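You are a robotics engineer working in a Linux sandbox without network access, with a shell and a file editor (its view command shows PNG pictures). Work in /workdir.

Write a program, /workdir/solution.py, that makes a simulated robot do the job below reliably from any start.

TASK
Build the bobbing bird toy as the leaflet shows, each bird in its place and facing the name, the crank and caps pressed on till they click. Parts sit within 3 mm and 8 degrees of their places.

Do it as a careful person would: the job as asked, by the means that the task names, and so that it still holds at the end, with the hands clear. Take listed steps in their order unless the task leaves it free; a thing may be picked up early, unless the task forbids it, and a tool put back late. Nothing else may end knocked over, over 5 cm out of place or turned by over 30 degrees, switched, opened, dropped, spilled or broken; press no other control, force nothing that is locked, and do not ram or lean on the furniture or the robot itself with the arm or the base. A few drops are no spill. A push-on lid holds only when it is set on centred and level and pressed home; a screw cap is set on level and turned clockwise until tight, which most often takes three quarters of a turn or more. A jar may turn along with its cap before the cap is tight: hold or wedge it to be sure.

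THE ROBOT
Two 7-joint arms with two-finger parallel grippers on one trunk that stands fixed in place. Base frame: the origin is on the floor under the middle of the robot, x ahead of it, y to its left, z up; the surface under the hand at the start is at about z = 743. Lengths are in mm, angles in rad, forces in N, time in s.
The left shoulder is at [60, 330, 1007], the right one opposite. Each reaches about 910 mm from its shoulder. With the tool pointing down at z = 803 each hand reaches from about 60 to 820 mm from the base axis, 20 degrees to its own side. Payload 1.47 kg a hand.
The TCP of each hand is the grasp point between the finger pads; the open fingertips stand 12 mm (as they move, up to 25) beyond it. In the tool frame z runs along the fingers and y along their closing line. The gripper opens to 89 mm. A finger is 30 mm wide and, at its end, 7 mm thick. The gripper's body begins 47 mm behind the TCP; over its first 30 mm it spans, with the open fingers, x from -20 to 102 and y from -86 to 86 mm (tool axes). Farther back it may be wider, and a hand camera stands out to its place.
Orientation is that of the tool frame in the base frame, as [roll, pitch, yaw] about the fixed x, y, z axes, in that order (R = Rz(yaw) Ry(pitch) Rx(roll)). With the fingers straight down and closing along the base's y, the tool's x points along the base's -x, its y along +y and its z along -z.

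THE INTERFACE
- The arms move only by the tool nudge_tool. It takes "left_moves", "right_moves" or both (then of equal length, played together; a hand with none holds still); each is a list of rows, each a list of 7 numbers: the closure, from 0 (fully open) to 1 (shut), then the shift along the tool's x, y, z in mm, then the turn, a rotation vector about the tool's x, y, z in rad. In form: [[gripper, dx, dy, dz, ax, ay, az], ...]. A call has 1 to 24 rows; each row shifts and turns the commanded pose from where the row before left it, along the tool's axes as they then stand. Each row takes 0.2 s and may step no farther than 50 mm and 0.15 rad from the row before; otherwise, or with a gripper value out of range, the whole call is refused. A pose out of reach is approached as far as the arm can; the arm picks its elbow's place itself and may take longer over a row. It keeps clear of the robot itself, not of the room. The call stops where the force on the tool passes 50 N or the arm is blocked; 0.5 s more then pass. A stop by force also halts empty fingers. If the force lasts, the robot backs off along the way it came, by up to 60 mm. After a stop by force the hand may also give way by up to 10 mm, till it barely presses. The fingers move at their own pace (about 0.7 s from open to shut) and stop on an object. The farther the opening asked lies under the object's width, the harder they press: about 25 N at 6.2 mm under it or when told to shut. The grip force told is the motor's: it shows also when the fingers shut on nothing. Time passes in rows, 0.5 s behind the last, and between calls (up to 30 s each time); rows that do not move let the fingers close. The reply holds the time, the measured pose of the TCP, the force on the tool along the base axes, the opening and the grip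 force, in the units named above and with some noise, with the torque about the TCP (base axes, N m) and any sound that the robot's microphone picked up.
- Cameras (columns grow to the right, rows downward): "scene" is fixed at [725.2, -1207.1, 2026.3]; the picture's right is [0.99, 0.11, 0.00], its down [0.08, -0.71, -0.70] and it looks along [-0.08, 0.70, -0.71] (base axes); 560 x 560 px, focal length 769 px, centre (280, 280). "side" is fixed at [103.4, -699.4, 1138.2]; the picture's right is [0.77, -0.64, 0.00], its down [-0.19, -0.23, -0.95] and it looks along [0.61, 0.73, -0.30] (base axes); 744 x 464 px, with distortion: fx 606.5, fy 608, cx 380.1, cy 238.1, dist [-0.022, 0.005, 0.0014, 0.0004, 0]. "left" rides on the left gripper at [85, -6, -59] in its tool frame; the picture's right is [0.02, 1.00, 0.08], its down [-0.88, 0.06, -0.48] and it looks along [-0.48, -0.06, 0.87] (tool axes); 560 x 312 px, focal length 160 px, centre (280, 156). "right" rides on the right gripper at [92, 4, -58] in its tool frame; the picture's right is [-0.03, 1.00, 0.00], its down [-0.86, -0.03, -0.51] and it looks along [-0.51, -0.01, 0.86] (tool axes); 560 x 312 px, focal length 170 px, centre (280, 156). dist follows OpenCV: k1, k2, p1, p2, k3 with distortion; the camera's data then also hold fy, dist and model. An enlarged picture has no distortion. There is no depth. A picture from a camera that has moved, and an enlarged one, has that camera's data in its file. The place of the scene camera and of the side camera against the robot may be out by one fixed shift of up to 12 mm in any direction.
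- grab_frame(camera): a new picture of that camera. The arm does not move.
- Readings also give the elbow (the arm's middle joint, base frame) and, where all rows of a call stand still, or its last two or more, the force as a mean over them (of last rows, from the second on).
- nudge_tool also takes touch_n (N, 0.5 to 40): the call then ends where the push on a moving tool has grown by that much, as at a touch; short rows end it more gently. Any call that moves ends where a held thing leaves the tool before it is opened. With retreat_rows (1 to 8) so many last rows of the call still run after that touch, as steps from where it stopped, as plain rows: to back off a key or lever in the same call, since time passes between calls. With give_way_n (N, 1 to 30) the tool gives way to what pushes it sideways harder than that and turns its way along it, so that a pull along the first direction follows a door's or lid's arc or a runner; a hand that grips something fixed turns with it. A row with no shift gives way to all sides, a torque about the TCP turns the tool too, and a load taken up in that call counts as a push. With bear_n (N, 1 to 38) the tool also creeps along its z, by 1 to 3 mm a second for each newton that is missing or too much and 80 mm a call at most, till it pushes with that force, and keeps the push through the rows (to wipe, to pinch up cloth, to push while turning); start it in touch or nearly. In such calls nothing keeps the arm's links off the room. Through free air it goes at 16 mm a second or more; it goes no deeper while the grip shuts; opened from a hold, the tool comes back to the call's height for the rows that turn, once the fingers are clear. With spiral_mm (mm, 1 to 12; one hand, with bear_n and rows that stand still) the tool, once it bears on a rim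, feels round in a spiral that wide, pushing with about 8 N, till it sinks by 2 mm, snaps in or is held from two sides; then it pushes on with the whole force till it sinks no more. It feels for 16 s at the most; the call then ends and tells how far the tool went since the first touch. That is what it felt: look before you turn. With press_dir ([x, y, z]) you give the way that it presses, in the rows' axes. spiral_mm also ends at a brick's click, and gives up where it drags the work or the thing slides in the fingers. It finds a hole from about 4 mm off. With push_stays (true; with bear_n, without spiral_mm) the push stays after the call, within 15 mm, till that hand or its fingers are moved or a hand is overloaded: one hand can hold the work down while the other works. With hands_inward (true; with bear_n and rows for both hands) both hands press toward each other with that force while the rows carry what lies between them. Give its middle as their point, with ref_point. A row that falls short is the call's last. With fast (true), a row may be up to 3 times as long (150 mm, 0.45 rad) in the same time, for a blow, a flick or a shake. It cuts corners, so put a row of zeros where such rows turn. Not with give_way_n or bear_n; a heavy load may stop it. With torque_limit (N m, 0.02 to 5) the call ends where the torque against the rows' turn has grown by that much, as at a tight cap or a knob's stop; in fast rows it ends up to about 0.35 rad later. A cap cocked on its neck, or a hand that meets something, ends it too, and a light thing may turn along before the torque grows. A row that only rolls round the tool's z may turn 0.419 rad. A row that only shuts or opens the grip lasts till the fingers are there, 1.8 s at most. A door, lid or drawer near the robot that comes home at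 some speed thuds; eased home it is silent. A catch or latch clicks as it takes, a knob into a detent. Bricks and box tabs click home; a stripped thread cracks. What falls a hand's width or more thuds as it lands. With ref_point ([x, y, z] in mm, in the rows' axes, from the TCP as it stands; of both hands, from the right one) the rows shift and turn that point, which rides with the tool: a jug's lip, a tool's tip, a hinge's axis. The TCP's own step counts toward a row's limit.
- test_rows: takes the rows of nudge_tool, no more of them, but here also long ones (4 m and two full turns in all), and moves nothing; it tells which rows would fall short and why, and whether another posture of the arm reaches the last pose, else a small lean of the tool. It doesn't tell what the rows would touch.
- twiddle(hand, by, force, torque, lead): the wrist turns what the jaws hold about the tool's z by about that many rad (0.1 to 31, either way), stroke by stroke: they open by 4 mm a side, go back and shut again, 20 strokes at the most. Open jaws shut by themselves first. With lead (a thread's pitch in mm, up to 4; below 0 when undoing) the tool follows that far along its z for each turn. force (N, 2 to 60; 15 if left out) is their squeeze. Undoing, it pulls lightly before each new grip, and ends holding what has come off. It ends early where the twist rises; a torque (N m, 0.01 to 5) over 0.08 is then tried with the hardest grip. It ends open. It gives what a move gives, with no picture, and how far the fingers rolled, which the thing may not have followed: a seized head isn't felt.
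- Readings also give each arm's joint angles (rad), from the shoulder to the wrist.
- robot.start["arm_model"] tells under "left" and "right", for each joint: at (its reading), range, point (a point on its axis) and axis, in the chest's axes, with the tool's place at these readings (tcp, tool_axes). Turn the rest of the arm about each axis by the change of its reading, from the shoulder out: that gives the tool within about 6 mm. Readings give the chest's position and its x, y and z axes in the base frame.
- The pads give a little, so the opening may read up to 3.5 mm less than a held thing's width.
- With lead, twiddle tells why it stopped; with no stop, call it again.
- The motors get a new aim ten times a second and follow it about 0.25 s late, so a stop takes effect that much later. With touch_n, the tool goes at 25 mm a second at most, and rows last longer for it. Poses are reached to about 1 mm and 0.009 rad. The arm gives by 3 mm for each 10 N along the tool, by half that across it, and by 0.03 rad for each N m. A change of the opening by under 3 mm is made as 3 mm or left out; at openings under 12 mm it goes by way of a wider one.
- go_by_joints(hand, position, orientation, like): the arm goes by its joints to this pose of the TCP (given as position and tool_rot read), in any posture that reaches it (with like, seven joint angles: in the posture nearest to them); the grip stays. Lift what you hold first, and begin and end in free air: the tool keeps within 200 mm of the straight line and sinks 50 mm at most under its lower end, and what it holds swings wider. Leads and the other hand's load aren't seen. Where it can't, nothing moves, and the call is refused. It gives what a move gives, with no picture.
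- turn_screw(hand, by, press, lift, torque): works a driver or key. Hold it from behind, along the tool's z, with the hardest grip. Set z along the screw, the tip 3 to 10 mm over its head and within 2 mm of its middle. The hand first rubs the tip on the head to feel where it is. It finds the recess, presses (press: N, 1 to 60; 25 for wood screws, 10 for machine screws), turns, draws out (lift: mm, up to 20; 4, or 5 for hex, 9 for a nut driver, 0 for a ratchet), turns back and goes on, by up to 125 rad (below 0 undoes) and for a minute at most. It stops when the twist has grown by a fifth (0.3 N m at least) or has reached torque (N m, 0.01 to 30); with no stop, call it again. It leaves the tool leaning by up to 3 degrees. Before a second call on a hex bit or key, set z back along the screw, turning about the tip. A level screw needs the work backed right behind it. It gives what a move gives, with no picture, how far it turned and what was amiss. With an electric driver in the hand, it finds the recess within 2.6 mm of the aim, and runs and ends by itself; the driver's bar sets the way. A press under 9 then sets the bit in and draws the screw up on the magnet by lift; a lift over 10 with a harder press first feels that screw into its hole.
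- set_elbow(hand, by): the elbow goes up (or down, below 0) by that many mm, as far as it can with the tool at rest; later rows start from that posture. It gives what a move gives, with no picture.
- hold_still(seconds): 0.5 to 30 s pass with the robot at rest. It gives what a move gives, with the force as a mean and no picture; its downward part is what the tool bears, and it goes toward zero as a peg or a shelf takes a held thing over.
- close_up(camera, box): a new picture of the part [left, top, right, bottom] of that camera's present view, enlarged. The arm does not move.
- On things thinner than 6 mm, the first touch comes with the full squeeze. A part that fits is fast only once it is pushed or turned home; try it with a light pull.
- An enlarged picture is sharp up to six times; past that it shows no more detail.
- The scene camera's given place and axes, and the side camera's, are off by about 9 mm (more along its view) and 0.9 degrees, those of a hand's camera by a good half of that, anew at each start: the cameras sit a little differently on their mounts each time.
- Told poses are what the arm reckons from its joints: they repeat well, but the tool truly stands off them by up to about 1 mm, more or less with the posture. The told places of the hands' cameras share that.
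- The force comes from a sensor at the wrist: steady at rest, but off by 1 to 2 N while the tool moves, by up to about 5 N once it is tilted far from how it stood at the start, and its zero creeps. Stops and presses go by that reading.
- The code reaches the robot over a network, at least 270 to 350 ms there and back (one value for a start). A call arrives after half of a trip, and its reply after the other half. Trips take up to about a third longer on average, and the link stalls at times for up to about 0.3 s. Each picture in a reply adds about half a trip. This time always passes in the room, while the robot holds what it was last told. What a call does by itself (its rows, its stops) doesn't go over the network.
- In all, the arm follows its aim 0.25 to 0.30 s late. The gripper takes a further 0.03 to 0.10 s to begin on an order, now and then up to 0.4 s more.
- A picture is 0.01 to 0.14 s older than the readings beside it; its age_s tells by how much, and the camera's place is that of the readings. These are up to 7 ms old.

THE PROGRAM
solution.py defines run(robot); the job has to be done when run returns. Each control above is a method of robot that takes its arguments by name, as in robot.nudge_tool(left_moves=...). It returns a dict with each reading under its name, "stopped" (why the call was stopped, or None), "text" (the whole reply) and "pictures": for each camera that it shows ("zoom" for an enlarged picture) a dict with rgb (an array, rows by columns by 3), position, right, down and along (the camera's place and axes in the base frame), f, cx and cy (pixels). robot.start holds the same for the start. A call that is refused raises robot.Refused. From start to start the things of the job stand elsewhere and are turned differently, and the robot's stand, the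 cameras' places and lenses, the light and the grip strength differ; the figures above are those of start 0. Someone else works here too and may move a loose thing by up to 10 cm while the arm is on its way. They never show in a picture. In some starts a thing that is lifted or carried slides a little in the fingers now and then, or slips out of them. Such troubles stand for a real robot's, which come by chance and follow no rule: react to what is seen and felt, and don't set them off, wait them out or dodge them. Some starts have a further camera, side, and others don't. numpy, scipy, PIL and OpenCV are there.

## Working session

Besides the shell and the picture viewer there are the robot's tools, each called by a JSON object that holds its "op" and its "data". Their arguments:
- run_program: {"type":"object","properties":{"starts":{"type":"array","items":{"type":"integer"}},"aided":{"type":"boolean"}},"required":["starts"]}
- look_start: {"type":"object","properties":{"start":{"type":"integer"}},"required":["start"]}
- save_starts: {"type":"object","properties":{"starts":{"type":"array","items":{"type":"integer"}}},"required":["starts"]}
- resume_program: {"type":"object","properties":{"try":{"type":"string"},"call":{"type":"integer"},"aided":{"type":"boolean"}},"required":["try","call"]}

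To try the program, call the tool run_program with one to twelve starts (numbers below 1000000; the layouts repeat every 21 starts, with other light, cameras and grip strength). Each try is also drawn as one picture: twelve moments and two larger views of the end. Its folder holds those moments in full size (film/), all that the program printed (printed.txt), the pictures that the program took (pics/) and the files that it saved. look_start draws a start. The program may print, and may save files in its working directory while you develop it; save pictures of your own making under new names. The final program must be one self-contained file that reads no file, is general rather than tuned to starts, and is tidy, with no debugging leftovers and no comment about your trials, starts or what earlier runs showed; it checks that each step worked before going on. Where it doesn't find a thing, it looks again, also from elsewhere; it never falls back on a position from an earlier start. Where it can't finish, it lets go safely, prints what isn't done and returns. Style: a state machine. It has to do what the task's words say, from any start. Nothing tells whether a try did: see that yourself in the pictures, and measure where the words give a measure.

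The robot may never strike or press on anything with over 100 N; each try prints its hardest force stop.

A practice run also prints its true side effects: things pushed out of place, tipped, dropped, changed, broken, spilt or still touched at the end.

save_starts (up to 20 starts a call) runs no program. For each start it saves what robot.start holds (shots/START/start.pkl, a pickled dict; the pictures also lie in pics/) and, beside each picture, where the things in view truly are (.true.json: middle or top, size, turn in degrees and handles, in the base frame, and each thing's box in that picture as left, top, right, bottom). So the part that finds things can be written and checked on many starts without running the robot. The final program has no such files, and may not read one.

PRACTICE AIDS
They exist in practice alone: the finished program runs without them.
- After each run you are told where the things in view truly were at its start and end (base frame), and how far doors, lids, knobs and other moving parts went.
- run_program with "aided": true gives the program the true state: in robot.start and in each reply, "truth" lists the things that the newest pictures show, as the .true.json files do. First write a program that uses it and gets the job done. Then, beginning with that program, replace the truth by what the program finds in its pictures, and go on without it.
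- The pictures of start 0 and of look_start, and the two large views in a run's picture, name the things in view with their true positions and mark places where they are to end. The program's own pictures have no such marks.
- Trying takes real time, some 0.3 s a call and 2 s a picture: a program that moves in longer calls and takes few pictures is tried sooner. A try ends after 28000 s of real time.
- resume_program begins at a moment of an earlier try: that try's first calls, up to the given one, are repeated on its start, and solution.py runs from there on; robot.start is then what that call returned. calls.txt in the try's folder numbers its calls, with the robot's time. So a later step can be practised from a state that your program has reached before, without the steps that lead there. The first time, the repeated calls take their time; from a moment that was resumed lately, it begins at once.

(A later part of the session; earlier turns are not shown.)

```bash
cd /workdir && sed -n 295,345p src/i_job.py; cat src/g_sight.py
```

```text
        """A hold that moves what leaves the hands no room for a part: another part, or the toy itself."""
        bench, frame, start = self.bench, self.frame, self.frame.pose

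        def possible_without(things):
            return np.isfinite(Holds(bench, part, self.step, things).best().cost)

        places = np.vstack([apply(part.pose, part.shape.skin), apply(start, np.outer((-130, 130), X))])
        others = sorted((other for other in self.spare() if other is not part),
                        key=lambda other: other.shape.distance(apply(inv(other.pose), places)).min())
        if others and possible_without(others):
            other = next(other for count, other in enumerate(others, 1) if possible_without(others[:count]))
            hold = Holds(bench, other, [step for step in self.steps if step.name == other.name][-1]).aside()
            if np.isfinite(hold.cost):
                return hold
            others = []
        if np.isfinite(Holds(bench, part, self.step, [frame, *self.built(), *others]).taking.min()):
            for hold in toy_slides(bench, self.built()):
                self.shift_part(frame, hold.set_down)
                helps = possible_without(others)
                self.shift_part(frame, start)
                if helps:
                    return hold
        return None

    def approach(self):
        bench, (_, part, arm, tool, width, _) = self.bench, self.hold
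        grasp, doubts = inv(part.pose) @ tool, level_doubts(part.shape)
        if part.kind == "cap" and abs(part.pose[2, 2]) > 0.9:
            doubts[5] = 1e-5
        bench.rest(bench.other(arm))
        arm.set_gap(width + PLAY)
        bench.travel(arm, hovering(tool))
        self.follow(arm, part, doubts)
        self.hold = self.hold._replace(tool=part.pose @ grasp)
        return State.GRASP

    def grasp(self):
        _, part, arm, tool, width, set_down = self.hold
        arm.glide(backed_off(tool, 25), tool, pace=5, touch_n=5)
        astray = (inv(arm.pose) @ tool)[:3, 3]
        LOG("grasp", astray)
        if norm(astray) > 2.5:
            raise Trouble("the fingers met something on their way down")
        arm.set_gap(0)
        self.counts[self.step, "insertions"] = 0
        if abs(arm.gap - width) > 6:
            arm.set_gap(width + PLAY)
            raise Trouble("the fingers didn't close on it as they should")
        if part is self.frame:
            return State.SLIDE_TOY
        arm.load = part


# --------------------------------------------------------------------------- finding things

SURE, LIKELY = 0.72, 0.58  # likeness at which a sighting is trusted at once, and when nothing better shows


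def stretch(factor):
    return np.diag([factor, factor, factor, 1.0])


def find_board(pictures, height):
    """The board's pose and scale: its mat is the dark oblong with bright table all round."""
    step, shape, best = 5, mat_shape(1.0), (-np.inf,)
    inner, outer = (tuple(((2 * BOARD_HALF[::-1] * share + extra) // step).astype(int) | 1)
                    for share, extra in ((0.98, 0), (0.98, 70)))
    for heading in headings(np.eye(4), np.arange(-30, 31, 3)):
        points = apply(shift(640, 0, height) @ heading, grid((-400, 400), (-750, 750), step))
        brightness, views = np.zeros((2, len(points)))
        for picture in pictures:
            seen, red = picture.shows(points), picture.colours(points)[:, 0]
            brightness += seen * np.clip(red / np.percentile(red[seen], 75) - 0.72, -0.2, 0.2)
            views += seen
        chart = (brightness / np.maximum(views, 1)).reshape(800 // step + 1, -1)
        within, around = (cv2.boxFilter(chart, -1, size, normalize=False, borderType=cv2.BORDER_CONSTANT).ravel()
                          for size in (inner, outer))
        contrast = around - 1.4 * within
        if contrast.max() > best[0]:
            best = (contrast.max(), shift(*points[contrast.argmax()]) @ heading)
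    pose = best[1]

    def place(x, _=None):
        return shift(*x[:3]) @ pose @ turn(Z * x[3]) @ stretch(0.98 + x[4])

    x, found = fit_edges(pictures, shape, place, [30, 30, 3, 0.1, 0.03], (25, 15, 8, 5), slack=4)
    return place([*x[:4], 0.02]), 0.98 + x[4], found.max()


def fit_pose(pictures, shape, pose, doubts, reaches, screens=()):
    """The pose near a given one that lies on the pictures' edges; doubts are for its shift and its turn."""
    def place(x, _=None):
        return nudged(pose, x, shape.centre)

    slack = 0.6 if len(pictures) > 1 else 0.01
    return place(fit_edges(pictures, shape, place, doubts, reaches, screens, slack)[0])


def free_doubts(shape):
    return [10, 10, 10] + [10 / shape.radius] * 3


def level_doubts(shape):
    return [10, 10, 0.01, 1e-5, 1e-5, 10 / shape.radius]


def refine_board(pictures, pose, scale):
    """The board's exact pose: by the outline of its mat, and then by what is built onto it."""
    mat, fixtures = mat_shape(scale), fixtures_shape(scale)
    pose = fit_pose(pictures, mat, pose, level_doubts(mat), (12, 6, 3, 1.5))
    turns, spots = headings(shift(*-pose[:3, 3]) @ pose, (-1, 0, 1)), pose[:3, 3] + grid((-16, 16), (-16, 16), 2)
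    for _, rough in search(pictures, fixtures, turns, spots, 2):
        pose = fit_pose(pictures, fixtures, rough, level_doubts(fixtures), (3, 2, 1))
    return pose


def calibrate(pictures, hands, frame, scale):
    """Finds how the cameras truly sit on the hands, from pictures of the frame from many sides and ranges.

    hands tells for each picture which of the two took it. Returns a correction of each camera's pose,
    the frame's pose, the kit's scale, and the share of the frame's outline found in each picture.
    """
    shape, sighted = frame_shape(scale), []
    poses = headings(shift(*-frame[:3, 3]) @ frame, np.add.outer((0, 180), range(-6, 7, 3)).ravel())
    for picture in pictures:
        ray = unit(picture.eye - apply(frame, shape.centre))
        spots = np.vstack([frame[:3, 3] + grid((-27, 27), (-27, 27), 3) + ray * depth for depth in range(-32, 33, 8)])
        scores = match_edges(picture, shape, poses, spots, 3)
        pose = shift(*spots[scores.max(0).argmax()]) @ poses[scores.max(1).argmax()]
        sighted.append(fit_pose([picture], shape, pose, free_doubts(shape), (4, 2, 1)))
    sighted = np.array(sighted)
    turns = np.arctan2(sighted[:, :3, 0] @ frame[:3, 1], sighted[:, :3, 0] @ frame[:3, 0])
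    frame = frame @ turn(Z * (np.median(wrap(2 * turns)) / 2 + np.pi * (np.cos(turns).sum() < 0)))

    def correction(x, hand):
        return shift(*x[5 + 6 * hand:8 + 6 * hand]) @ turn(x[8 + 6 * hand:11 + 6 * hand])

    def standing(x):
        return frame @ shift(*x[:3]) @ turn(Z * x[3])

    def place(x, picture):
        camera = picture.pose @ correction(x, hands[pictures.index(picture)])
        return picture.pose @ inv(camera) @ standing(x) @ stretch(1 + x[4])

    def misses(x):
        apart = [(picture.project(apply(place(x, picture), shape.corners))
                  - picture.project(apply(pose, shape.corners))) / picture.pixels_per_mm(pose[:3, 3])
                 for picture, pose in zip(pictures, sighted)]
        return np.r_[np.ravel(apart), x / doubts]

    doubts = np.array([30, 30, 30, 0.1, 0.05] + ([8] * 3 + [0.012] * 3) * 2)
    rough = least_squares(misses, 0 * doubts, x_scale=doubts, loss="soft_l1", f_scale=0.5, max_nfev=40).x
    fine, found = fit_edges(pictures, shape, lambda x, picture: place(rough + x, picture), doubts, (2, 1, 0.7))
    x = rough + fine
    return [correction(x, hand) for hand in (0, 1)], standing(x), scale * (1 + x[4]), found


def outline_found(pictures, shape, pose, screens=()):
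    """The share of a posed shape's outline that the pictures have; of several, each may be aimed a little amiss."""
    found = whole = 0.0
    for picture in pictures:
        zoom = picture.pixels_per_mm(apply(pose, shape.centre))
        spread, amiss = max(zoom, 1.6), 0.005 * picture.f * (len(pictures) > 1)
        outline = Outline(picture, shape, pose, screens).find_edges(2 * spread + amiss)
        shifts = grid((-1, 1), (-1, 1), 0.25)[:, :2]
        belief = outline.misses(amiss * shifts @ outline.across.T, spread)[1]
        found += np.max(np.minimum(belief / 0.4, 1) @ outline.weights * (1 - 0.08 * dot(shifts, shifts))) / zoom
        whole += outline.weights.sum() / zoom
    return found / max(whole, min(shape.radius, 45))


def skin_in_view(picture, shape, pose, screens):
    """Which of a posed shape's skin points face the camera, and which of them the picture shows."""
    eye = apply(inv(pose), picture.eye)
    facing = dot(shape.normals, unit(eye - shape.skin)) > 0.3
    facing[facing] = ~shape.hides(shape.skin[facing], eye, -0.2)
    seen = facing.copy()
    seen[facing] = picture.shows(apply(pose, shape.skin[facing]), screens)
    return facing, seen


def exposure(picture, shape, pose, screens):
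    """The share of a posed shape that is in a picture's view."""
    facing, seen = skin_in_view(picture, shape, pose, screens)
    return seen.sum() / max(facing.sum(), 1)


def likeness(pictures, shape, pose, screens=()):
    """How well (0 to 1) the pictures show the shape in a pose, by its outline and by its paints."""
    skin, tints = apply(pose, shape.skin), np.array([TINTS[paint] for paint in shape.paints])
    painted = whole = 0.0
    for picture in pictures:
        seen = skin_in_view(picture, shape, pose, screens)[1]
        painted += picture.painted(skin[seen], tints[seen]).sum()
        whole += seen.sum()
    return outline_found(pictures, shape, pose, screens) * min(0.4 + painted / max(whole, 1), 1)


def best_fit(pictures, shape, start, doubts, screens):
    """The likeness and pose of a shape that lies near a given pose; a poor fit is sought again from farther off."""
    best = (-1, start)
    for reaches in ((4, 2, 1, 0.6), (9, 6, 4, 2, 1, 0.6), (15, 12, 9, 6, 4, 2, 1, 0.6)):
        if best[0] < 0.85:
            pose = fit_pose(pictures, shape, start, doubts, reaches, screens)
            score = likeness(pictures, shape, pose, screens) - (reaches[0] - 4) / 200
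            best = max(best, (score, pose), key=lambda fit: fit[0])
    return best


def fit_in_fingers(picture, tool, shape, in_hand, screens):
    """How a part sits in the fingers, how much of it is found, and whether it has slid or turned between them."""
    pads = (0, 0, 15)

    def fit(start, doubts):
        def place(x, _=None):
            return tool @ shift(*x[:3]) @ turn(x[3:], pads) @ start

        x = fit_edges([picture], shape, place, doubts, (3, 1.5, 0.8, 0.5), screens, 0.01)[0]
        change = inv(tool) @ place(x) @ inv(in_hand)
        moved = norm(np.r_[apply(change, pads) - pads, 20 * rotvec(change)])
        return change @ in_hand, outline_found([picture], shape, place(x), screens), moved

    def likeliest(degrees, slides):
        poses = np.array([turn(angles, pads) @ in_hand for angles in np.radians(degrees)])
        scores = match_edges(picture, shape, shift(*-tool[:3, 3]) @ tool @ poses, apply(tool, slides), 1)
        return [shift(*slides[scores[k].argmax()]) @ poses[k] for k in np.argsort(-scores.max(1))[:4]]

    best = fit(in_hand, [0.5, 0.3, 0.5, 0.02, 0.03, 0.02])
    slid = best[1] < 0.72 or best[2] > 1.2
    if slid:
        slipped = likeliest(np.outer(range(-45, 46, 3), Y), grid((-14, 14), (-8, 20), 1)[:, [0, 2, 1]])
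        wedged = likeliest(grid((-16, 16), (-16, 16), 4)[:, [0, 2, 1]], np.mgrid[-3:4, -2:3, -3:4].reshape(3, -1).T)
        fits = [fit(start, [5, 0.5, 5, 0.04, 0.3, 0.04]) for start in [best[0], *slipped, *wedged]]
        best = max(fits, key=lambda found: found[1] - found[2] / 150 + 0.05 * (found is fits[0]))
    return *best[:2], slid


def fit_spin(pictures, shape, pose, screens):
    """The pose on the pictures' edges that is a given one shifted a little and turned about its own z."""
    def place(x, _=None):
        return pose @ shift(*x[:3]) @ turn(Z * x[3])

    near = [picture for picture in pictures if picture.shows(apply(pose, shape.corners)).mean() > 0.5]
    return place(fit_edges(near, shape, place, [0.3, 0.3, 0.3, 0.5], (3, 2, 1, 0.6), screens, 1.0)[0])


def right_way_round(pictures, part, pose, screens):
    """Some parts look much the same when they are turned; one small feature tells which way they point."""
    shape = part.shape
    if part.kind == "camshaft":
        turns, feature = spins(apply(turn(Z * CAM_PHASES[1]), X), 2), shape.solids[1:2]
    elif part.kind == "frame":
        turns, feature = spins(Z, 2), [solid for solid in shape.solids if solid.paint == "pale"]
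    elif part.kind == "crank" and abs(pose[2, 2]) < 0.3:
        turns, feature = spins(Z, 24), shape.solids[1:]
    elif part.kind == "deck":
        return max(pose @ spins(Z, 2), key=lambda way: likeness(pictures, shape, way, screens))
    else:
        return pose
    rest = Bulk([solid for solid in shape.solids if solid not in feature])
    feature = Shape(feature, step=1.0)
    pose = max(pose @ turns, key=lambda way: likeness(pictures, feature, way, [*screens, (rest, way)]))
    return fit_spin(pictures, shape, pose, screens) if part.kind == "crank" else pose


def bedded(shape, pose, terrain):
    """A level pose lifted and tipped as uneven ground under the shape asks."""
    skin, middle = apply(pose, shape.skin), apply(pose, shape.centre)
    lift = np.maximum(terrain.height(skin) - skin[:, 2], terrain.height(skin).min() - skin[:, 2].min() - 5)
    levers = np.c_[np.ones(len(skin)), (skin - middle)[:, :2]]
    rise, along_x, along_y = linprog([1, 0, 0], -levers, -lift, bounds=[(None, None), (-0.4, 0.4), (-0.4, 0.4)]).x
    return nudged(pose, [0, 0, rise, along_y, -along_x, 0], shape.centre)


def sightings(pictures, part, spots, screens, terrain, count):
    """Pairs of likeness and pose, the best first, for where a part may lie on one of some spots."""
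    shape, found = part.shape, []
    reach = 4 if shape.radius > 60 else 2
    spots = spots[np.all(spots[:, :2] // 2 % (reach // 2) == 0, axis=1)]
    for rank, underside in enumerate(part.undersides):
        poses = part.lying(underside)
        middles = spots + np.minimum(apply(poses[0], shape.centre), 12 if part.kind == "frame" else 40)
        probes = middles + np.outer((0, 16) if part.kind == "bird" else 0, Z)[:, None]
        votes, views = np.zeros((2, len(spots)))
        for picture in pictures:
            seen = picture.shows(middles, screens)
            votes += seen * picture.painted(probes, TINTS[part.paint]).max(0)
            views += seen
        for _, rough in search(pictures, shape, poses, spots[votes > 0.45 * views], reach, screens, count + 1):
            near = [picture for picture in pictures if picture.shows(apply(rough, shape.corners)).mean() > 0.5]
            reaches = (1.5 * reach, reach, 2, 1)
            level = fit_pose(near, shape, rough, level_doubts(shape), reaches, screens)
            found.append((likeness(near, shape, level, screens) - 0.02 * bool(rank), level))
            for start in [level] + [bedded(shape, rough, terrain)] * (reach > 2):
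                pose = fit_pose(near, shape, start, free_doubts(shape), reaches, screens)
                found.append((likeness(near, shape, pose, screens) - 0.02 * bool(rank) - 0.04, pose))
    return sorted(found, key=lambda sighting: -sighting[0])


def joined(part, members):
    """The shape of a part together with others that are built into it."""
    solids = [solid.moved(inv(part.pose) @ member.pose) for member in members for solid in member.shape.solids]
    return Shape(part.shape.solids + solids, step=3.0) if members else part.shape


def find_toy(pictures, frame, members, height):
    """Where the frame has gone, with the parts that are built into it; its old pose if it isn't seen."""
    toy = joined(frame, members)
    spots = grid((-130, 130), (-130, 130), 5, height) + frame.pose[:3, 3] * [1, 1, 0]
    for _, rough in search(pictures, toy, headings(np.eye(4), range(0, 360, 5)), spots, 4, count=4):
        pose = fit_pose(pictures, toy, rough, level_doubts(toy), (6, 4, 2, 1))
        pose = pose if len(members) > 1 else right_way_round(pictures, frame, pose, [])
        LOG("toy", likeness(pictures, toy, pose), pose[:3, 3])
        if likeness(pictures, toy, pose) > LIKELY:
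            return pose
    return frame.pose


def read_bird_order(picture, sheet):
    """The birds' paints from the far end to the crank, as the leaflet's view from above has them.

    sheet is the leaflet's pose, with x up the page and y to its left. Also tells how sure (0 to 1) that is.
    """
    middles, best = apply(sheet, grid((10, 110), (-230, 230), 2)), (0, None)
    for pitch in (25, 28, 31):
        columns = [middles[:, None] + [sheet[:3, :3] @ (up, -k * pitch / 2, 0) for up in (-6, 0, 6)]
                   for k in range(-3, 4)]
        light = [picture.colours(column).mean((1, 2)) for column in columns]
        deck = np.mean([picture.painted(column, TINTS["dark"]) for column in columns[::2]], axis=(0, 2))
        deck *= picture.shows(columns[0][:, 1]) & picture.shows(columns[-1][:, 1])
        birds = [{"red": picture.painted(columns[k], TINTS["red"]).mean(1),
                  "green": picture.painted(columns[k], TINTS["green"]).mean(1),
                  "pale": np.clip(2 * light[k] / (np.max(light[::2], axis=0) + 0.01) - 2, 0, 1)} for k in (1, 3, 5)]
        for order in itertools.permutations(BIRD_NAMES):
            sureness = np.max(deck * np.prod([bird[paint] for bird, paint in zip(birds, order)], axis=0))
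            best = max(best, (sureness, order), key=lambda reading: reading[0])
    return best
```

```bash
cd /workdir && cat src/c_parts.py src/e_arm.py
```

```text
# --------------------------------------------------------------------------- the kit
# Sizes in mm; the whole kit may be some percent larger or smaller, which is measured.
# Toy axes: x along the frame toward the crank, y from the name toward the pins, z up.

BOARD_HALF, BOARD_THICKNESS = np.array([156.1, 351.4]), 11.5
POST_INNER, POST_OUTER, POST_HALF, POST_TOP = 76.14, 89.88, 29.28, 69.8
PIN_X, PIN_Y, PIN_TOP = 82.95, 19.5, 98.3
SHAFT_RADIUS, SHAFT_Z, SHOULDER, STUB_END = 5.75, 44.05, 94.64, 103.44
CAM_PITCH, CAM_RADIUS, CAM_THROW = 48.82, 15.31, 2.92
CAM_PHASES = np.radians([90, 210, 330])
DECK_HALF, DECK_HEIGHT = np.array([92.5, 27.1]), 17.2
CRANK_RADIUS, CRANK_THICKNESS = 19.44, 12.68
CAP_RADIUS, CAP_HEIGHT = 8.74, 19.3
ROD_HALF, ROD_LENGTH = 4.89, 58.4
BIRD_HALF, SOCKET_DEPTH = 11.35, 11.0
DECK_Z, CAP_Z, ROD_Z = 70.3, 88.3, 60.4  # their undersides in the toy; a rod's at half stroke


def frame_shape(scale):
    plate = [(1.4, 1.4, 1.45), (0, 1.4, 2.85), (1.4, 0, 2.85), (0, 1.4, 14.2), (1.4, 0, 14.2), (1.4, 1.4, 15.6)]
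    solids = [Solid([(a * (97.36 - dx), b * (41.26 - dy), z)
                     for a in (-1, 1) for b in (-1, 1) for dx, dy, z in plate], "wood")]
    prong = [(POST_HALF, 15.6), (POST_HALF, POST_TOP), (8.64, POST_TOP), (6.31, 64.4), (6.31, 15.6)]
    for end in (-1, 1):
        xs = (end * POST_INNER, end * POST_OUTER)
        solids.append(box(xs, (-8, 8), (15.6, SHAFT_Z - SHAFT_RADIUS), "wood"))
        solids += [Solid([(x, side * y, z) for x in xs for y, z in prong], "wood") for side in (-1, 1)]
        solids.append(lathe([(3.9, POST_TOP), (3.9, PIN_TOP - 1.3), (2.6, PIN_TOP)], "pale", end * PIN_X, PIN_Y, 20))
    return Shape(solids, (), 3.0, scale)


def shaft_shape(scale):
    """Along z, the stub for the crank at its upper end."""
    solids = [lathe([(4.75, -95.64), (SHAFT_RADIUS, -SHOULDER), (SHAFT_RADIUS, SHOULDER)], "pale", sides=20),
              lathe([(3.68, SHOULDER), (3.68, STUB_END - 1), (2.68, STUB_END)], "pale", sides=16)]
    solids += [lathe([(9.4, end * 69.81), (9.4, end * 74.27)], "dark", sides=24) for end in (-1, 1)]
    for z, phase in zip((-CAM_PITCH, 0, CAM_PITCH), CAM_PHASES):
        solids.append(lathe([(CAM_RADIUS, z - 6.65), (CAM_RADIUS, z + 6.65)], "red",
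                            CAM_THROW * np.cos(phase), CAM_THROW * np.sin(phase)))
    return Shape(solids, (), 2.5, scale)


def deck_shape(scale):
    rims = []
    for z, normal in ((0, -Z), (DECK_HEIGHT, Z)):
        rims += [(ring(5.26 * 2 ** 0.5, z, x, 0, 4), normal) for x in (-CAM_PITCH, 0, CAM_PITCH)]
        rims += [(ring(4.22, z, x, PIN_Y, 20), normal) for x in (-PIN_X, PIN_X)]
    return Shape([box(*np.outer(DECK_HALF, (-1, 1)), (0, DECK_HEIGHT), "dark")], rims, 2.0, scale)


def crank_shape(scale):
    """The hole faces -z; the knob stands toward -y."""
    radius, thick = CRANK_RADIUS, CRANK_THICKNESS
    solids = [lathe([(radius - 1, 0), (radius, 1), (radius, thick - 1), (radius - 1, thick)], "dark", sides=48),
              lathe([(2.9, thick), (3.1, 16.5)], "red", 0, -12.6, 16),
              lathe([(3.1, 16.5), (4.77, 19.8), (4.77, 26.9), (3.6, 28.1)], "red", 0, -12.6, 20)]
    return Shape(solids, [(ring(4.3, 0, sides=16), -Z)], 1.5, scale)


def cap_shape(scale):
    profile = [(CAP_RADIUS, 0), (CAP_RADIUS, 11.65), (7.4, 15.5), (3, CAP_HEIGHT)]
    return Shape([lathe(profile, "brown")], [(ring(4.2, 0, sides=16), -Z)], 1.0, scale)


def rod_shape(scale):
    wide, narrow = ROD_HALF * 2 ** 0.5, (ROD_HALF - 1.16) * 2 ** 0.5
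    profile = [(narrow, 0), (wide, 1.17), (wide, ROD_LENGTH - 1.17), (narrow, ROD_LENGTH)]
    return Shape([lathe(profile, "pale", sides=4)], (), 1.2, scale)


def bird_shape(scale, paint):
    """The beak points along -y. Sections are given as place, height, half width and half height."""
    def loft(sections, colour):
        angles = np.arange(10) * np.pi / 5
        rings = [np.c_[a * np.sin(angles), np.full(10, y), z + b * np.cos(angles)] for y, z, a, b in sections]
        return [Solid(np.vstack(pair), colour) for pair in zip(rings, rings[1:])]

    body = [(-25.4, 38.97, 1.96, 2.0), (-23.95, 38.75, 5.6, 6.4), (-18.4, 37.87, 8.67, 10.0),
            (-11.9, 33.36, 10.7, 15.6), (-4.2, 28.4, 11.93, 17.38), (6.0, 26.36, 11.5, 12.8),
            (15.4, 26.2, 8.7, 10.06), (23.35, 30.37, 5.28, 4.34)]
    beak, tail = [(-34.16, 38.93, 0.4, 0.4), body[0]], [body[-1], (38.93, 40.05, 6.58, 1.74)]
    socket = lathe([(10.13, 0), (10.13, 14.25)], paint, sides=24)
    return Shape(loft(beak, "wood") + loft(body, paint) + loft(tail, "brown") + [socket], (), 1.5, scale)


def mat_shape(scale):
    corners = np.array([(-1, -1, 0), (1, -1, 0), (1, 1, 0), (-1, 1, 0)]) * [*(BOARD_HALF - 2.5), 0]
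    return Shape([Solid(np.vstack([corners, (0, 0, -1)]), "mat")], (), 8.0, scale)


def fixtures_shape(scale):
    """What is built onto the board (x away from the robot): rod block, shaft rests, crank tray, pegs."""
    solids = [box((58.7, 87.7), (170, 312), (0, 15.6), "wood"), box((-87, -48), (-212, -190), (0, 7), "wood")]
    for y in (-84.5, 85.5):
        solids += [box(xs, (y - 4.8, y + 4.8), (0, top), "wood")
                   for xs, top in (((73.7, 102.8), 17.5), ((73.7, 81.2), 25), ((95.3, 102.8), 25))]
    solids += [box((54, 63), (y - 4.5, y + 4.5), (0, 6), "wood") for y in (-176, -239, -302.5)]
    return Shape(solids, (), 2.5, scale)



# How each paint differs from the mat in log(red / green) and log(green / blue), and how widely that varies.
TINTS = {"green": (-0.09, 0.40, 0.07, 0.14), "red": (0.74, 0.0, 0.15, 0.18), "pale": (0.20, 0.09, 0.06, 0.08),
         "brown": (0.45, 0.18, 0.11, 0.15), "dark": (0.35, 0.0, 0.09, 0.11), "wood": (0.34, 0.28, 0.10, 0.15)}
BIRD_NAMES = {"red": "red bird", "pale": "white bird", "green": "green bird"}


def spins(axis, count, about=(0, 0, 0)):
    return np.array([turn(axis * 2 * np.pi * k / count, np.asarray(about, float)) for k in range(count)])


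class Part:
    """One part of the kit: its form, the ways it can lie, where it is and where it belongs."""

    def __init__(self, kind, scale, paint=None):
        self.kind, self.name = kind, BIRD_NAMES.get(paint, kind)
        self.pose = self.in_hand = self.taken = None  # in the room; in the tool, as seen and as first gripped
        self.twins = np.eye(4)[None]
        if kind == "frame":
            self.shape, self.paint, self.undersides = frame_shape(scale), "wood", [-Z]
        elif kind == "camshaft":
            self.shape, self.paint, self.undersides = shaft_shape(scale), "red", [-Y, X, Y, -X]
        elif kind == "crank":
            self.shape, self.paint = crank_shape(scale), "dark"
            self.undersides = [-Y, -Z, X, -X, Y, unit((0, 0.5, 0.87))]
        elif kind == "deck":
            self.shape, self.paint, self.undersides = deck_shape(scale), "dark", [-Z, -Y, Y]
            self.twins = spins(Y, 2, self.shape.centre)
        elif kind == "cap":
            self.shape, self.paint, self.undersides = cap_shape(scale), "brown", [-Z, X, Z]
            self.twins = spins(Z, 24)
        elif kind == "rod":
            self.shape, self.paint, self.undersides = rod_shape(scale), "pale", [-Z, X]
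            self.twins = (spins(Y, 2, self.shape.centre)[:, None] @ spins(Z, 4)).reshape(-1, 4, 4)
        else:
            self.shape, self.paint, self.undersides = bird_shape(scale, paint), paint, [-Z, X, -X]

    def lying(self, underside):
        """Its distinct poses on that side, with its middle over the origin."""
        pose = turn(swing(underside, -Z))
        middle = apply(pose, self.shape.centre)
        pose = shift(-middle[0], -middle[1], -apply(pose, self.shape.corners)[:, 2].min()) @ pose
        alike = np.sum(self.twins[:, :3, :3] @ underside @ underside > 0.999)
        return headings(pose, np.arange(0, 360 / alike, 5 if self.shape.radius > 60 else 15))

# --------------------------------------------------------------------------- arms

UPPER_ARM, UPPER_BEND, FOREARM, FOREARM_BEND = 297.7, 0.1773, 351.2, 0.2225
WRIST_OFFSET, WRIST_RADIUS, TOOL_LENGTH, WIDEST_GAP = 76.0, 65, 247.0, 88.9
JOINT_GIVE = np.array([0.3, 0.7, 1.7, 1.3, 0.3, 0.6, 3.0]) / 1e6  # rad for each N mm


def solve_joints(shoulder, tool):
    """For tool poses: the joint angles (elbow up, signs of the right arm), the strain and points in the wrist.

    The strain is 0 well inside the arm's range and above 1 where the pose should not be asked for.
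    """
    axis, x_axis = tool[..., :3, 2], tool[..., :3, 0]
    flange = tool[..., :3, 3] - TOOL_LENGTH * axis - shoulder
    hinge = unit(np.cross(Z, flange))
    for _ in range(8):
        out = unit(np.cross(axis, hinge))
        wrist = flange - WRIST_OFFSET * out
        span = np.clip(norm(wrist), 100, UPPER_ARM + FOREARM - 0.1)
        slope = angle_between(Z, wrist)
        lean = slope - np.arccos((UPPER_ARM ** 2 + span ** 2 - FOREARM ** 2) / (2 * UPPER_ARM * span)) - UPPER_BEND
        dip = slope + np.arccos((FOREARM ** 2 + span ** 2 - UPPER_ARM ** 2) / (2 * FOREARM * span)) + FOREARM_BEND
        ahead = unit(wrist * [1, 1, 0])
        side = np.cross(Z, ahead)
        forearm = np.sin(dip)[..., None] * ahead + np.cos(dip)[..., None] * Z
        hinge, last_hinge = unit(np.cross(forearm, axis)), hinge
    swivel = np.arctan2(dot(np.cross(side, hinge), forearm), dot(side, hinge))
    nod = angle_between(forearm, axis)
    roll = np.arctan2(dot(np.cross(out, x_axis), axis), dot(out, x_axis))
    joints = np.stack([np.arctan2(ahead[..., 1], ahead[..., 0]), lean, 0 * lean, dip - lean, swivel, nod, roll], -1)
    strain = np.max([0 * lean, (norm(wrist) - 590) / 48, (300 - norm(wrist[..., :2])) / 100, (0.6 - nod) / 0.35,
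                     (abs(swivel) - 1.1) / 0.35, (abs(roll) - 2.7) / 0.32, norm(hinge - last_hinge) / 0.01], axis=0)
    return joints, strain, shoulder + np.stack([flange, wrist, wrist - 100 * forearm], -2)


def arm_places(shoulder, joints):
    """The tool's pose at some joint angles, and balls (middle, radius) that enclose the arm."""
    upper = shift(*shoulder) @ turn(Z * joints[0]) @ turn(Y * joints[1]) @ turn(Z * joints[2]) @ shift(52.5, 0, 293)
    fore = upper @ turn(Y * joints[3]) @ shift(-77.5, 0, 342.5) @ turn(Z * joints[4])
    tool = fore @ turn(Y * joints[5]) @ shift(-WRIST_OFFSET, 0, TOOL_LENGTH) @ turn(Z * (joints[6] + np.pi))
    balls = [(*upper[:3, 3], 100), (*fore[:3, 3], 75)]
    balls += [(*apply(fore, (0, 0, -back)), 70) for back in (70, 140, 210, 280)]
    balls += [(*apply(tool, (0, 0, -back)), 55) for back in (120, 165, 210, 255)]
    balls += [(*apply(tool, middle), 45) for middle in ((0, 0, -5), (0, 50, -60), (0, -50, -60), (85, 0, -75))]
    return tool, np.array(balls)


def fingertip(gap):
    """How far the fingertips stand beyond the TCP at an opening."""
    return np.sqrt(55.0 ** 2 - (gap / 2 - 9) ** 2) - 29.9


def hand_bulk(gap, mount):
    """The gripper at an opening, with its camera, in the tool's axes."""
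    tip, half, solids = fingertip(gap), gap / 2, []
    for side in (-1, 1):
        for width, ys, zs in ((16, (0, 7), (-42, 0)), (13, (5, 12), (-42, -11)), (16, (1, 20), (-56, -38))):
            solids.append(box((-width, width), side * (half + np.array(ys)), tip + np.array(zs)))
        links = [(half + 4, tip - 46), (half + 20, tip - 42), (half + 34, tip - 56), (64 + half / 2, -50 - half / 4),
                 (64 + half / 2, -64 - half / 4), (50, -100), (15, -80)]
        solids.append(Solid([(x, side * y, z) for x in (-16, 16) for y, z in links]))
    solids.append(Solid([(a * x, b * y, z) for a in (-1, 1) for b in (-1, 1)
                         for x, y, z in ((20, 55, -36), (38, 52, -125), (38, 40, -150))]))
    solids += [box((-64, -30), (-22, 22), (-140, -78)), lathe([(55, -150), (55, -200)], None, sides=8)]
    camera = box((-15, 15), (-15, 15), (-28, 4)).moved(mount)
    root = box((25, 40), (-8, 8), (-135, -112))
    solids += [camera, Solid(np.vstack([root.corners, (camera.corners + 2 * camera.centre) / 3]))]
    return Bulk(solids)


def straight_way(start, goal, count):
    """Evenly spaced poses that lead from one pose to another."""
    change = inv(start) @ goal
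    return [start @ shift(*change[:3, 3] * share) @ turn(rotvec(change) * share)
            for share in np.arange(1, count + 1) / count]


def play(ways, **options):
    """One call that takes one hand, or both, through poses: a row for each."""
    moves = {}
    for arm, way in ways.items():
        changes = inv(np.array([arm.aim, *way[:-1]])) @ way
        rows = np.c_[np.full(len(way), arm.closure), changes[:, :3, 3], rotvec(changes)]
        moves[arm.side + "_moves"] = rows.tolist()
    reply = next(iter(ways)).robot.nudge_tool(**moves, **options)
    for arm, way in ways.items():
        arm.note(reply)
        if arm.stopped:
            passed = [pose for pair in zip([arm.aim, *way], way) for pose in straight_way(*pair, 30)]
            arm.aim = min(passed, key=lambda pose: np.sum(((pose - arm.pose) * [50, 50, 50, 1]) ** 2))
        else:
            arm.aim = way[-1]
        if norm(arm.force) < 4 and norm((arm.aim - arm.pose)[:3, 3]) > 6:
            LOG("AIM LOST", (arm.aim - arm.pose)[:3, 3])
            arm.aim = arm.pose


class Trouble(Exception):
    """A step did not go as it should."""


class Arm:
    """One arm, with its gripper and its camera. pose is where the tool is, aim where it is told to be."""

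    def __init__(self, robot, side):
        start = robot.start
        self.robot, self.side, self.sign = robot, side, 1 if side == "left" else -1
        self.mirror = np.array([-self.sign, 1] * 3 + [-self.sign])
        self.shoulder = np.add(start["chest position"], start["arm_model"][side]["point"][0])
        self.lens = Picture(start["pictures"][side], camera_pose(start["pictures"][side]))
        self.closure, self.load, self.mat_tint, self.clicks = 0.0, None, 0.0, 0
        self.mishaps = []  # tool poses at which something went wrong
        self.note(start)
        self.aim = self.pose
        self.told_mount = inv(self.pose) @ self.lens.pose
        self.set_mount(self.told_mount)

    def set_mount(self, mount):
        self.mount, self.hands = mount, {}

    def hand(self, gap):
        """The gripper's bulk at an opening, and points all over it."""
        gap = int(np.clip(round(gap), 0, WIDEST_GAP))
        if gap not in self.hands:
            bulk = hand_bulk(gap, self.mount)
            points = [solid.corners for solid in bulk.solids]
            for solid in bulk.solids:
                skin, normals = solid.skin_samples(5.5)
                points += [np.array(solid.edge_samples(8))[:, :3], solid.skin_samples(20)[0],
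                           skin[(skin[:, 2] > -85) & (normals[:, 2] > -0.2)]]
            points = np.vstack(points)
            self.hands[gap] = bulk, points[bulk.distance(points) > -0.5]
        return self.hands[gap]

    def outer_points(self):
        """Points all over the gripper as it is now and over what it holds, in the tool's axes."""
        held = [apply(self.load.in_hand, self.load.shape.skin)] if self.load else []
        return np.vstack([self.hand(self.gap)[1], *held])

    def view_from(self, tool):
        """A stand-in for the picture from a tool pose, to tell what would be in view."""
        view = copy.copy(self.lens)
        view.pose, view.screens = tool @ self.mount, [(self.hand(self.gap)[0], tool)]
        if self.load:
            view.screens.append((self.load.shape, tool @ self.load.in_hand))
        return view

    def note(self, reply):
        self.pose = shift(*reply[self.side + "_position"])
        self.pose[:3, :3] = Rotation.from_euler("xyz", reply[self.side + "_tool_rot"]).as_matrix()
        self.joints = np.array(reply[self.side + "_joint angles"]) * self.mirror
        self.force, self.gap = np.array(reply[self.side + "_ft_force"]), reply[self.side + "_finger_gap"]
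        self.stopped = reply["stopped"]
        self.clicks += any(sound in str(reply.get("heard")) for sound in ("snap", "click"))
        if self.load:
            self.load.pose = self.pose @ self.load.in_hand

    def strain(self, poses, terrain=None):
        """How awkward tool poses are for the arm; infinite where its wrist would meet a terrain."""
        _, strain, wrists = solve_joints(self.shoulder, poses)
        return np.where(terrain.clears(wrists, WRIST_RADIUS), strain, np.inf) if terrain else strain

    def raised(self, pose, level):
        """A pose lifted to at least some height, and drawn toward the shoulder if it is then too far."""
        pose = shift(0, 0, max(level - pose[2, 3], 0)) @ pose
        inward = unit((self.shoulder - pose[:3, 3]) * [1, 1, 0])
        choices = np.array([shift(*inward * step) @ pose for step in range(0, 150, 5)])
        return choices[np.argmin(np.maximum(self.strain(choices), 1))]

    def pushing(self, pose, point, force):
        """The aim that keeps the tool in a pose although the arm gives as it pushes on a point."""
        tool, contact = arm_places(self.shoulder, self.joints)[0], apply(inv(pose), point)
        levers = [apply(arm_places(self.shoulder, self.joints + step)[0], contact) - apply(tool, contact)
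                  for step in np.eye(7) / 1e4]
        bent = arm_places(self.shoulder, self.joints + JOINT_GIVE * 1e4 * (levers @ force))[0]
        give = 0.15 * (force + pose[:3, 2] * (pose[:3, 2] @ force))
        twist = 3e-5 * np.cross(point - pose[:3, 3], force)
        return nudged(pose @ inv(tool) @ bent, [*give, *twist], (0, 0, 0))

    def glide(self, *goals, pace=30.0, **options):
        """Moves in straight lines through some poses, by so many mm a row."""
        way = []
        for start, goal in zip((self.aim, *goals), goals):
            change = inv(start) @ goal
            way += straight_way(start, goal, int(max(norm(change[:3, 3]) / pace, norm(rotvec(change)) / 0.1)) + 1)
        for first in range(0, len(way), 24):
            play({self: way[first:first + 24]}, **options)
            if self.stopped:
                break

    def move_to(self, *goals, **options):
        """Glides through free air."""
        self.glide(*goals, **options)
        if self.stopped:
            raise Trouble("the %s hand was stopped: %s" % (self.side, self.stopped))

    def settle_at(self, goal, point, way):
        """Goes to a pose and trims it till a point that rides with the tool is true across a way."""
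        aim = goal
        for allowed in (0.45, 0.55, 0.7, np.inf):
            self.move_to(aim, pace=10)
            error = point - apply(self.pose @ inv(goal), point)
            error -= way * (way @ error)
            LOG("settle", error, 1000 * rotvec(goal @ inv(self.pose)))
            if norm(error) < allowed:
                break
            aim = shift(*0.8 * error) @ aim

    def rock(self, pose, point, way, radius, twist):
        """Bears lightly on a point and circles and twists round it, so that a part caught on a rim slips in."""
        bearing, across = self.pushing(pose, point, 4 * way), radius * unit(np.cross(way, X + Y + Z))
        shares = np.minimum(4 * np.sin(np.linspace(0, np.pi, 17)) ** 2, 1)
        play({self: [shift(*apply(turn(way * (0.8 * row + 2 * radius)), share * across))
                     @ turn(way * twist * share * np.sin(row * np.pi / 8), point) @ bearing
                     for row, share in enumerate(shares)]})

    def swing_to(self, goal, joints=None, splits=2):
        """Goes by the joints. A wide or refused swing is made in halves, and at last the tool is led along it."""
        joints = solve_joints(self.shoulder, goal)[0] if joints is None else joints
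        way = np.array([arm_places(self.shoulder, between)[0] for between in np.linspace(self.joints, joints, 9)])
        first, middle, last = way[::4, :3, 3]
        made = False
        if norm(middle - (first + last) / 2) < 110 and middle[2] > min(first[2], last[2]) - 35:
            angles = Rotation.from_matrix(goal[:3, :3]).as_euler("xyz")
            with suppress(self.robot.Refused):
                self.note(self.robot.go_by_joints(hand=self.side, position=goal[:3, 3].tolist(),
                                                  orientation=angles.tolist(), like=(joints * self.mirror).tolist()))
                self.aim, made = self.pose if self.stopped else goal, True
        if not made and splits:
            self.swing_to(way[4], (self.joints + joints) / 2, splits - 1)
            self.swing_to(goal, joints, splits - 1)
        elif not made:
            self.glide(*way[1:-1], goal)
        if self.stopped:
            raise Trouble("the %s hand was stopped: %s" % (self.side, self.stopped))

    def set_gap(self, gap):
        self.closure = float(np.clip(1 - gap / WIDEST_GAP, 0, 1))
        play({self: [self.aim] * 2})

    def look(self, points, detail=0.0):
        """A picture of the part of the view that holds some points, with at least so many pixels a mm."""
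        lens, camera = self.lens, self.pose @ self.mount
        local = apply(inv(camera), points)
        pixels = lens.centre + 0.5 + lens.f * local[:, :2] / np.maximum(local[:, 2:], 20)
        low, high = np.clip([pixels.min(0), pixels.max(0)], 0, lens.size)
        zoom = np.clip(detail * np.median(local[:, 2]) / lens.f, 1, 6)
        tiles = np.maximum(np.ceil((high - low) * zoom / lens.size - 0.1), 1).astype(int)
        tile = lens.size / np.clip(np.min(tiles * lens.size / np.maximum(high - low, 1)), tiles.max(), 6)
        corner = np.clip((low + high - tiles * tile) / 2, 0, np.maximum(lens.size - tiles * tile, 0))
        shots = []
        for row, column in np.ndindex(tiles[1], tiles[0]):
            left_top = corner + tile * (column, row)
            box_ = np.minimum([left_top, left_top + tile], lens.size).ravel().tolist()
            shots.append(self.robot.close_up(camera=self.side, box=box_)["pictures"]["zoom"])
        rows = [np.hstack([shot["rgb"] for shot in shots[k:k + tiles[0]]]) for k in range(0, len(shots), tiles[0])]
        tool = camera_pose(shots[0]) @ inv(self.told_mount)
        return Picture({**shots[0], "rgb": np.vstack(rows)}, tool @ self.mount,
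                       [(self.hand(self.gap)[0], tool)], self.mat_tint)
```

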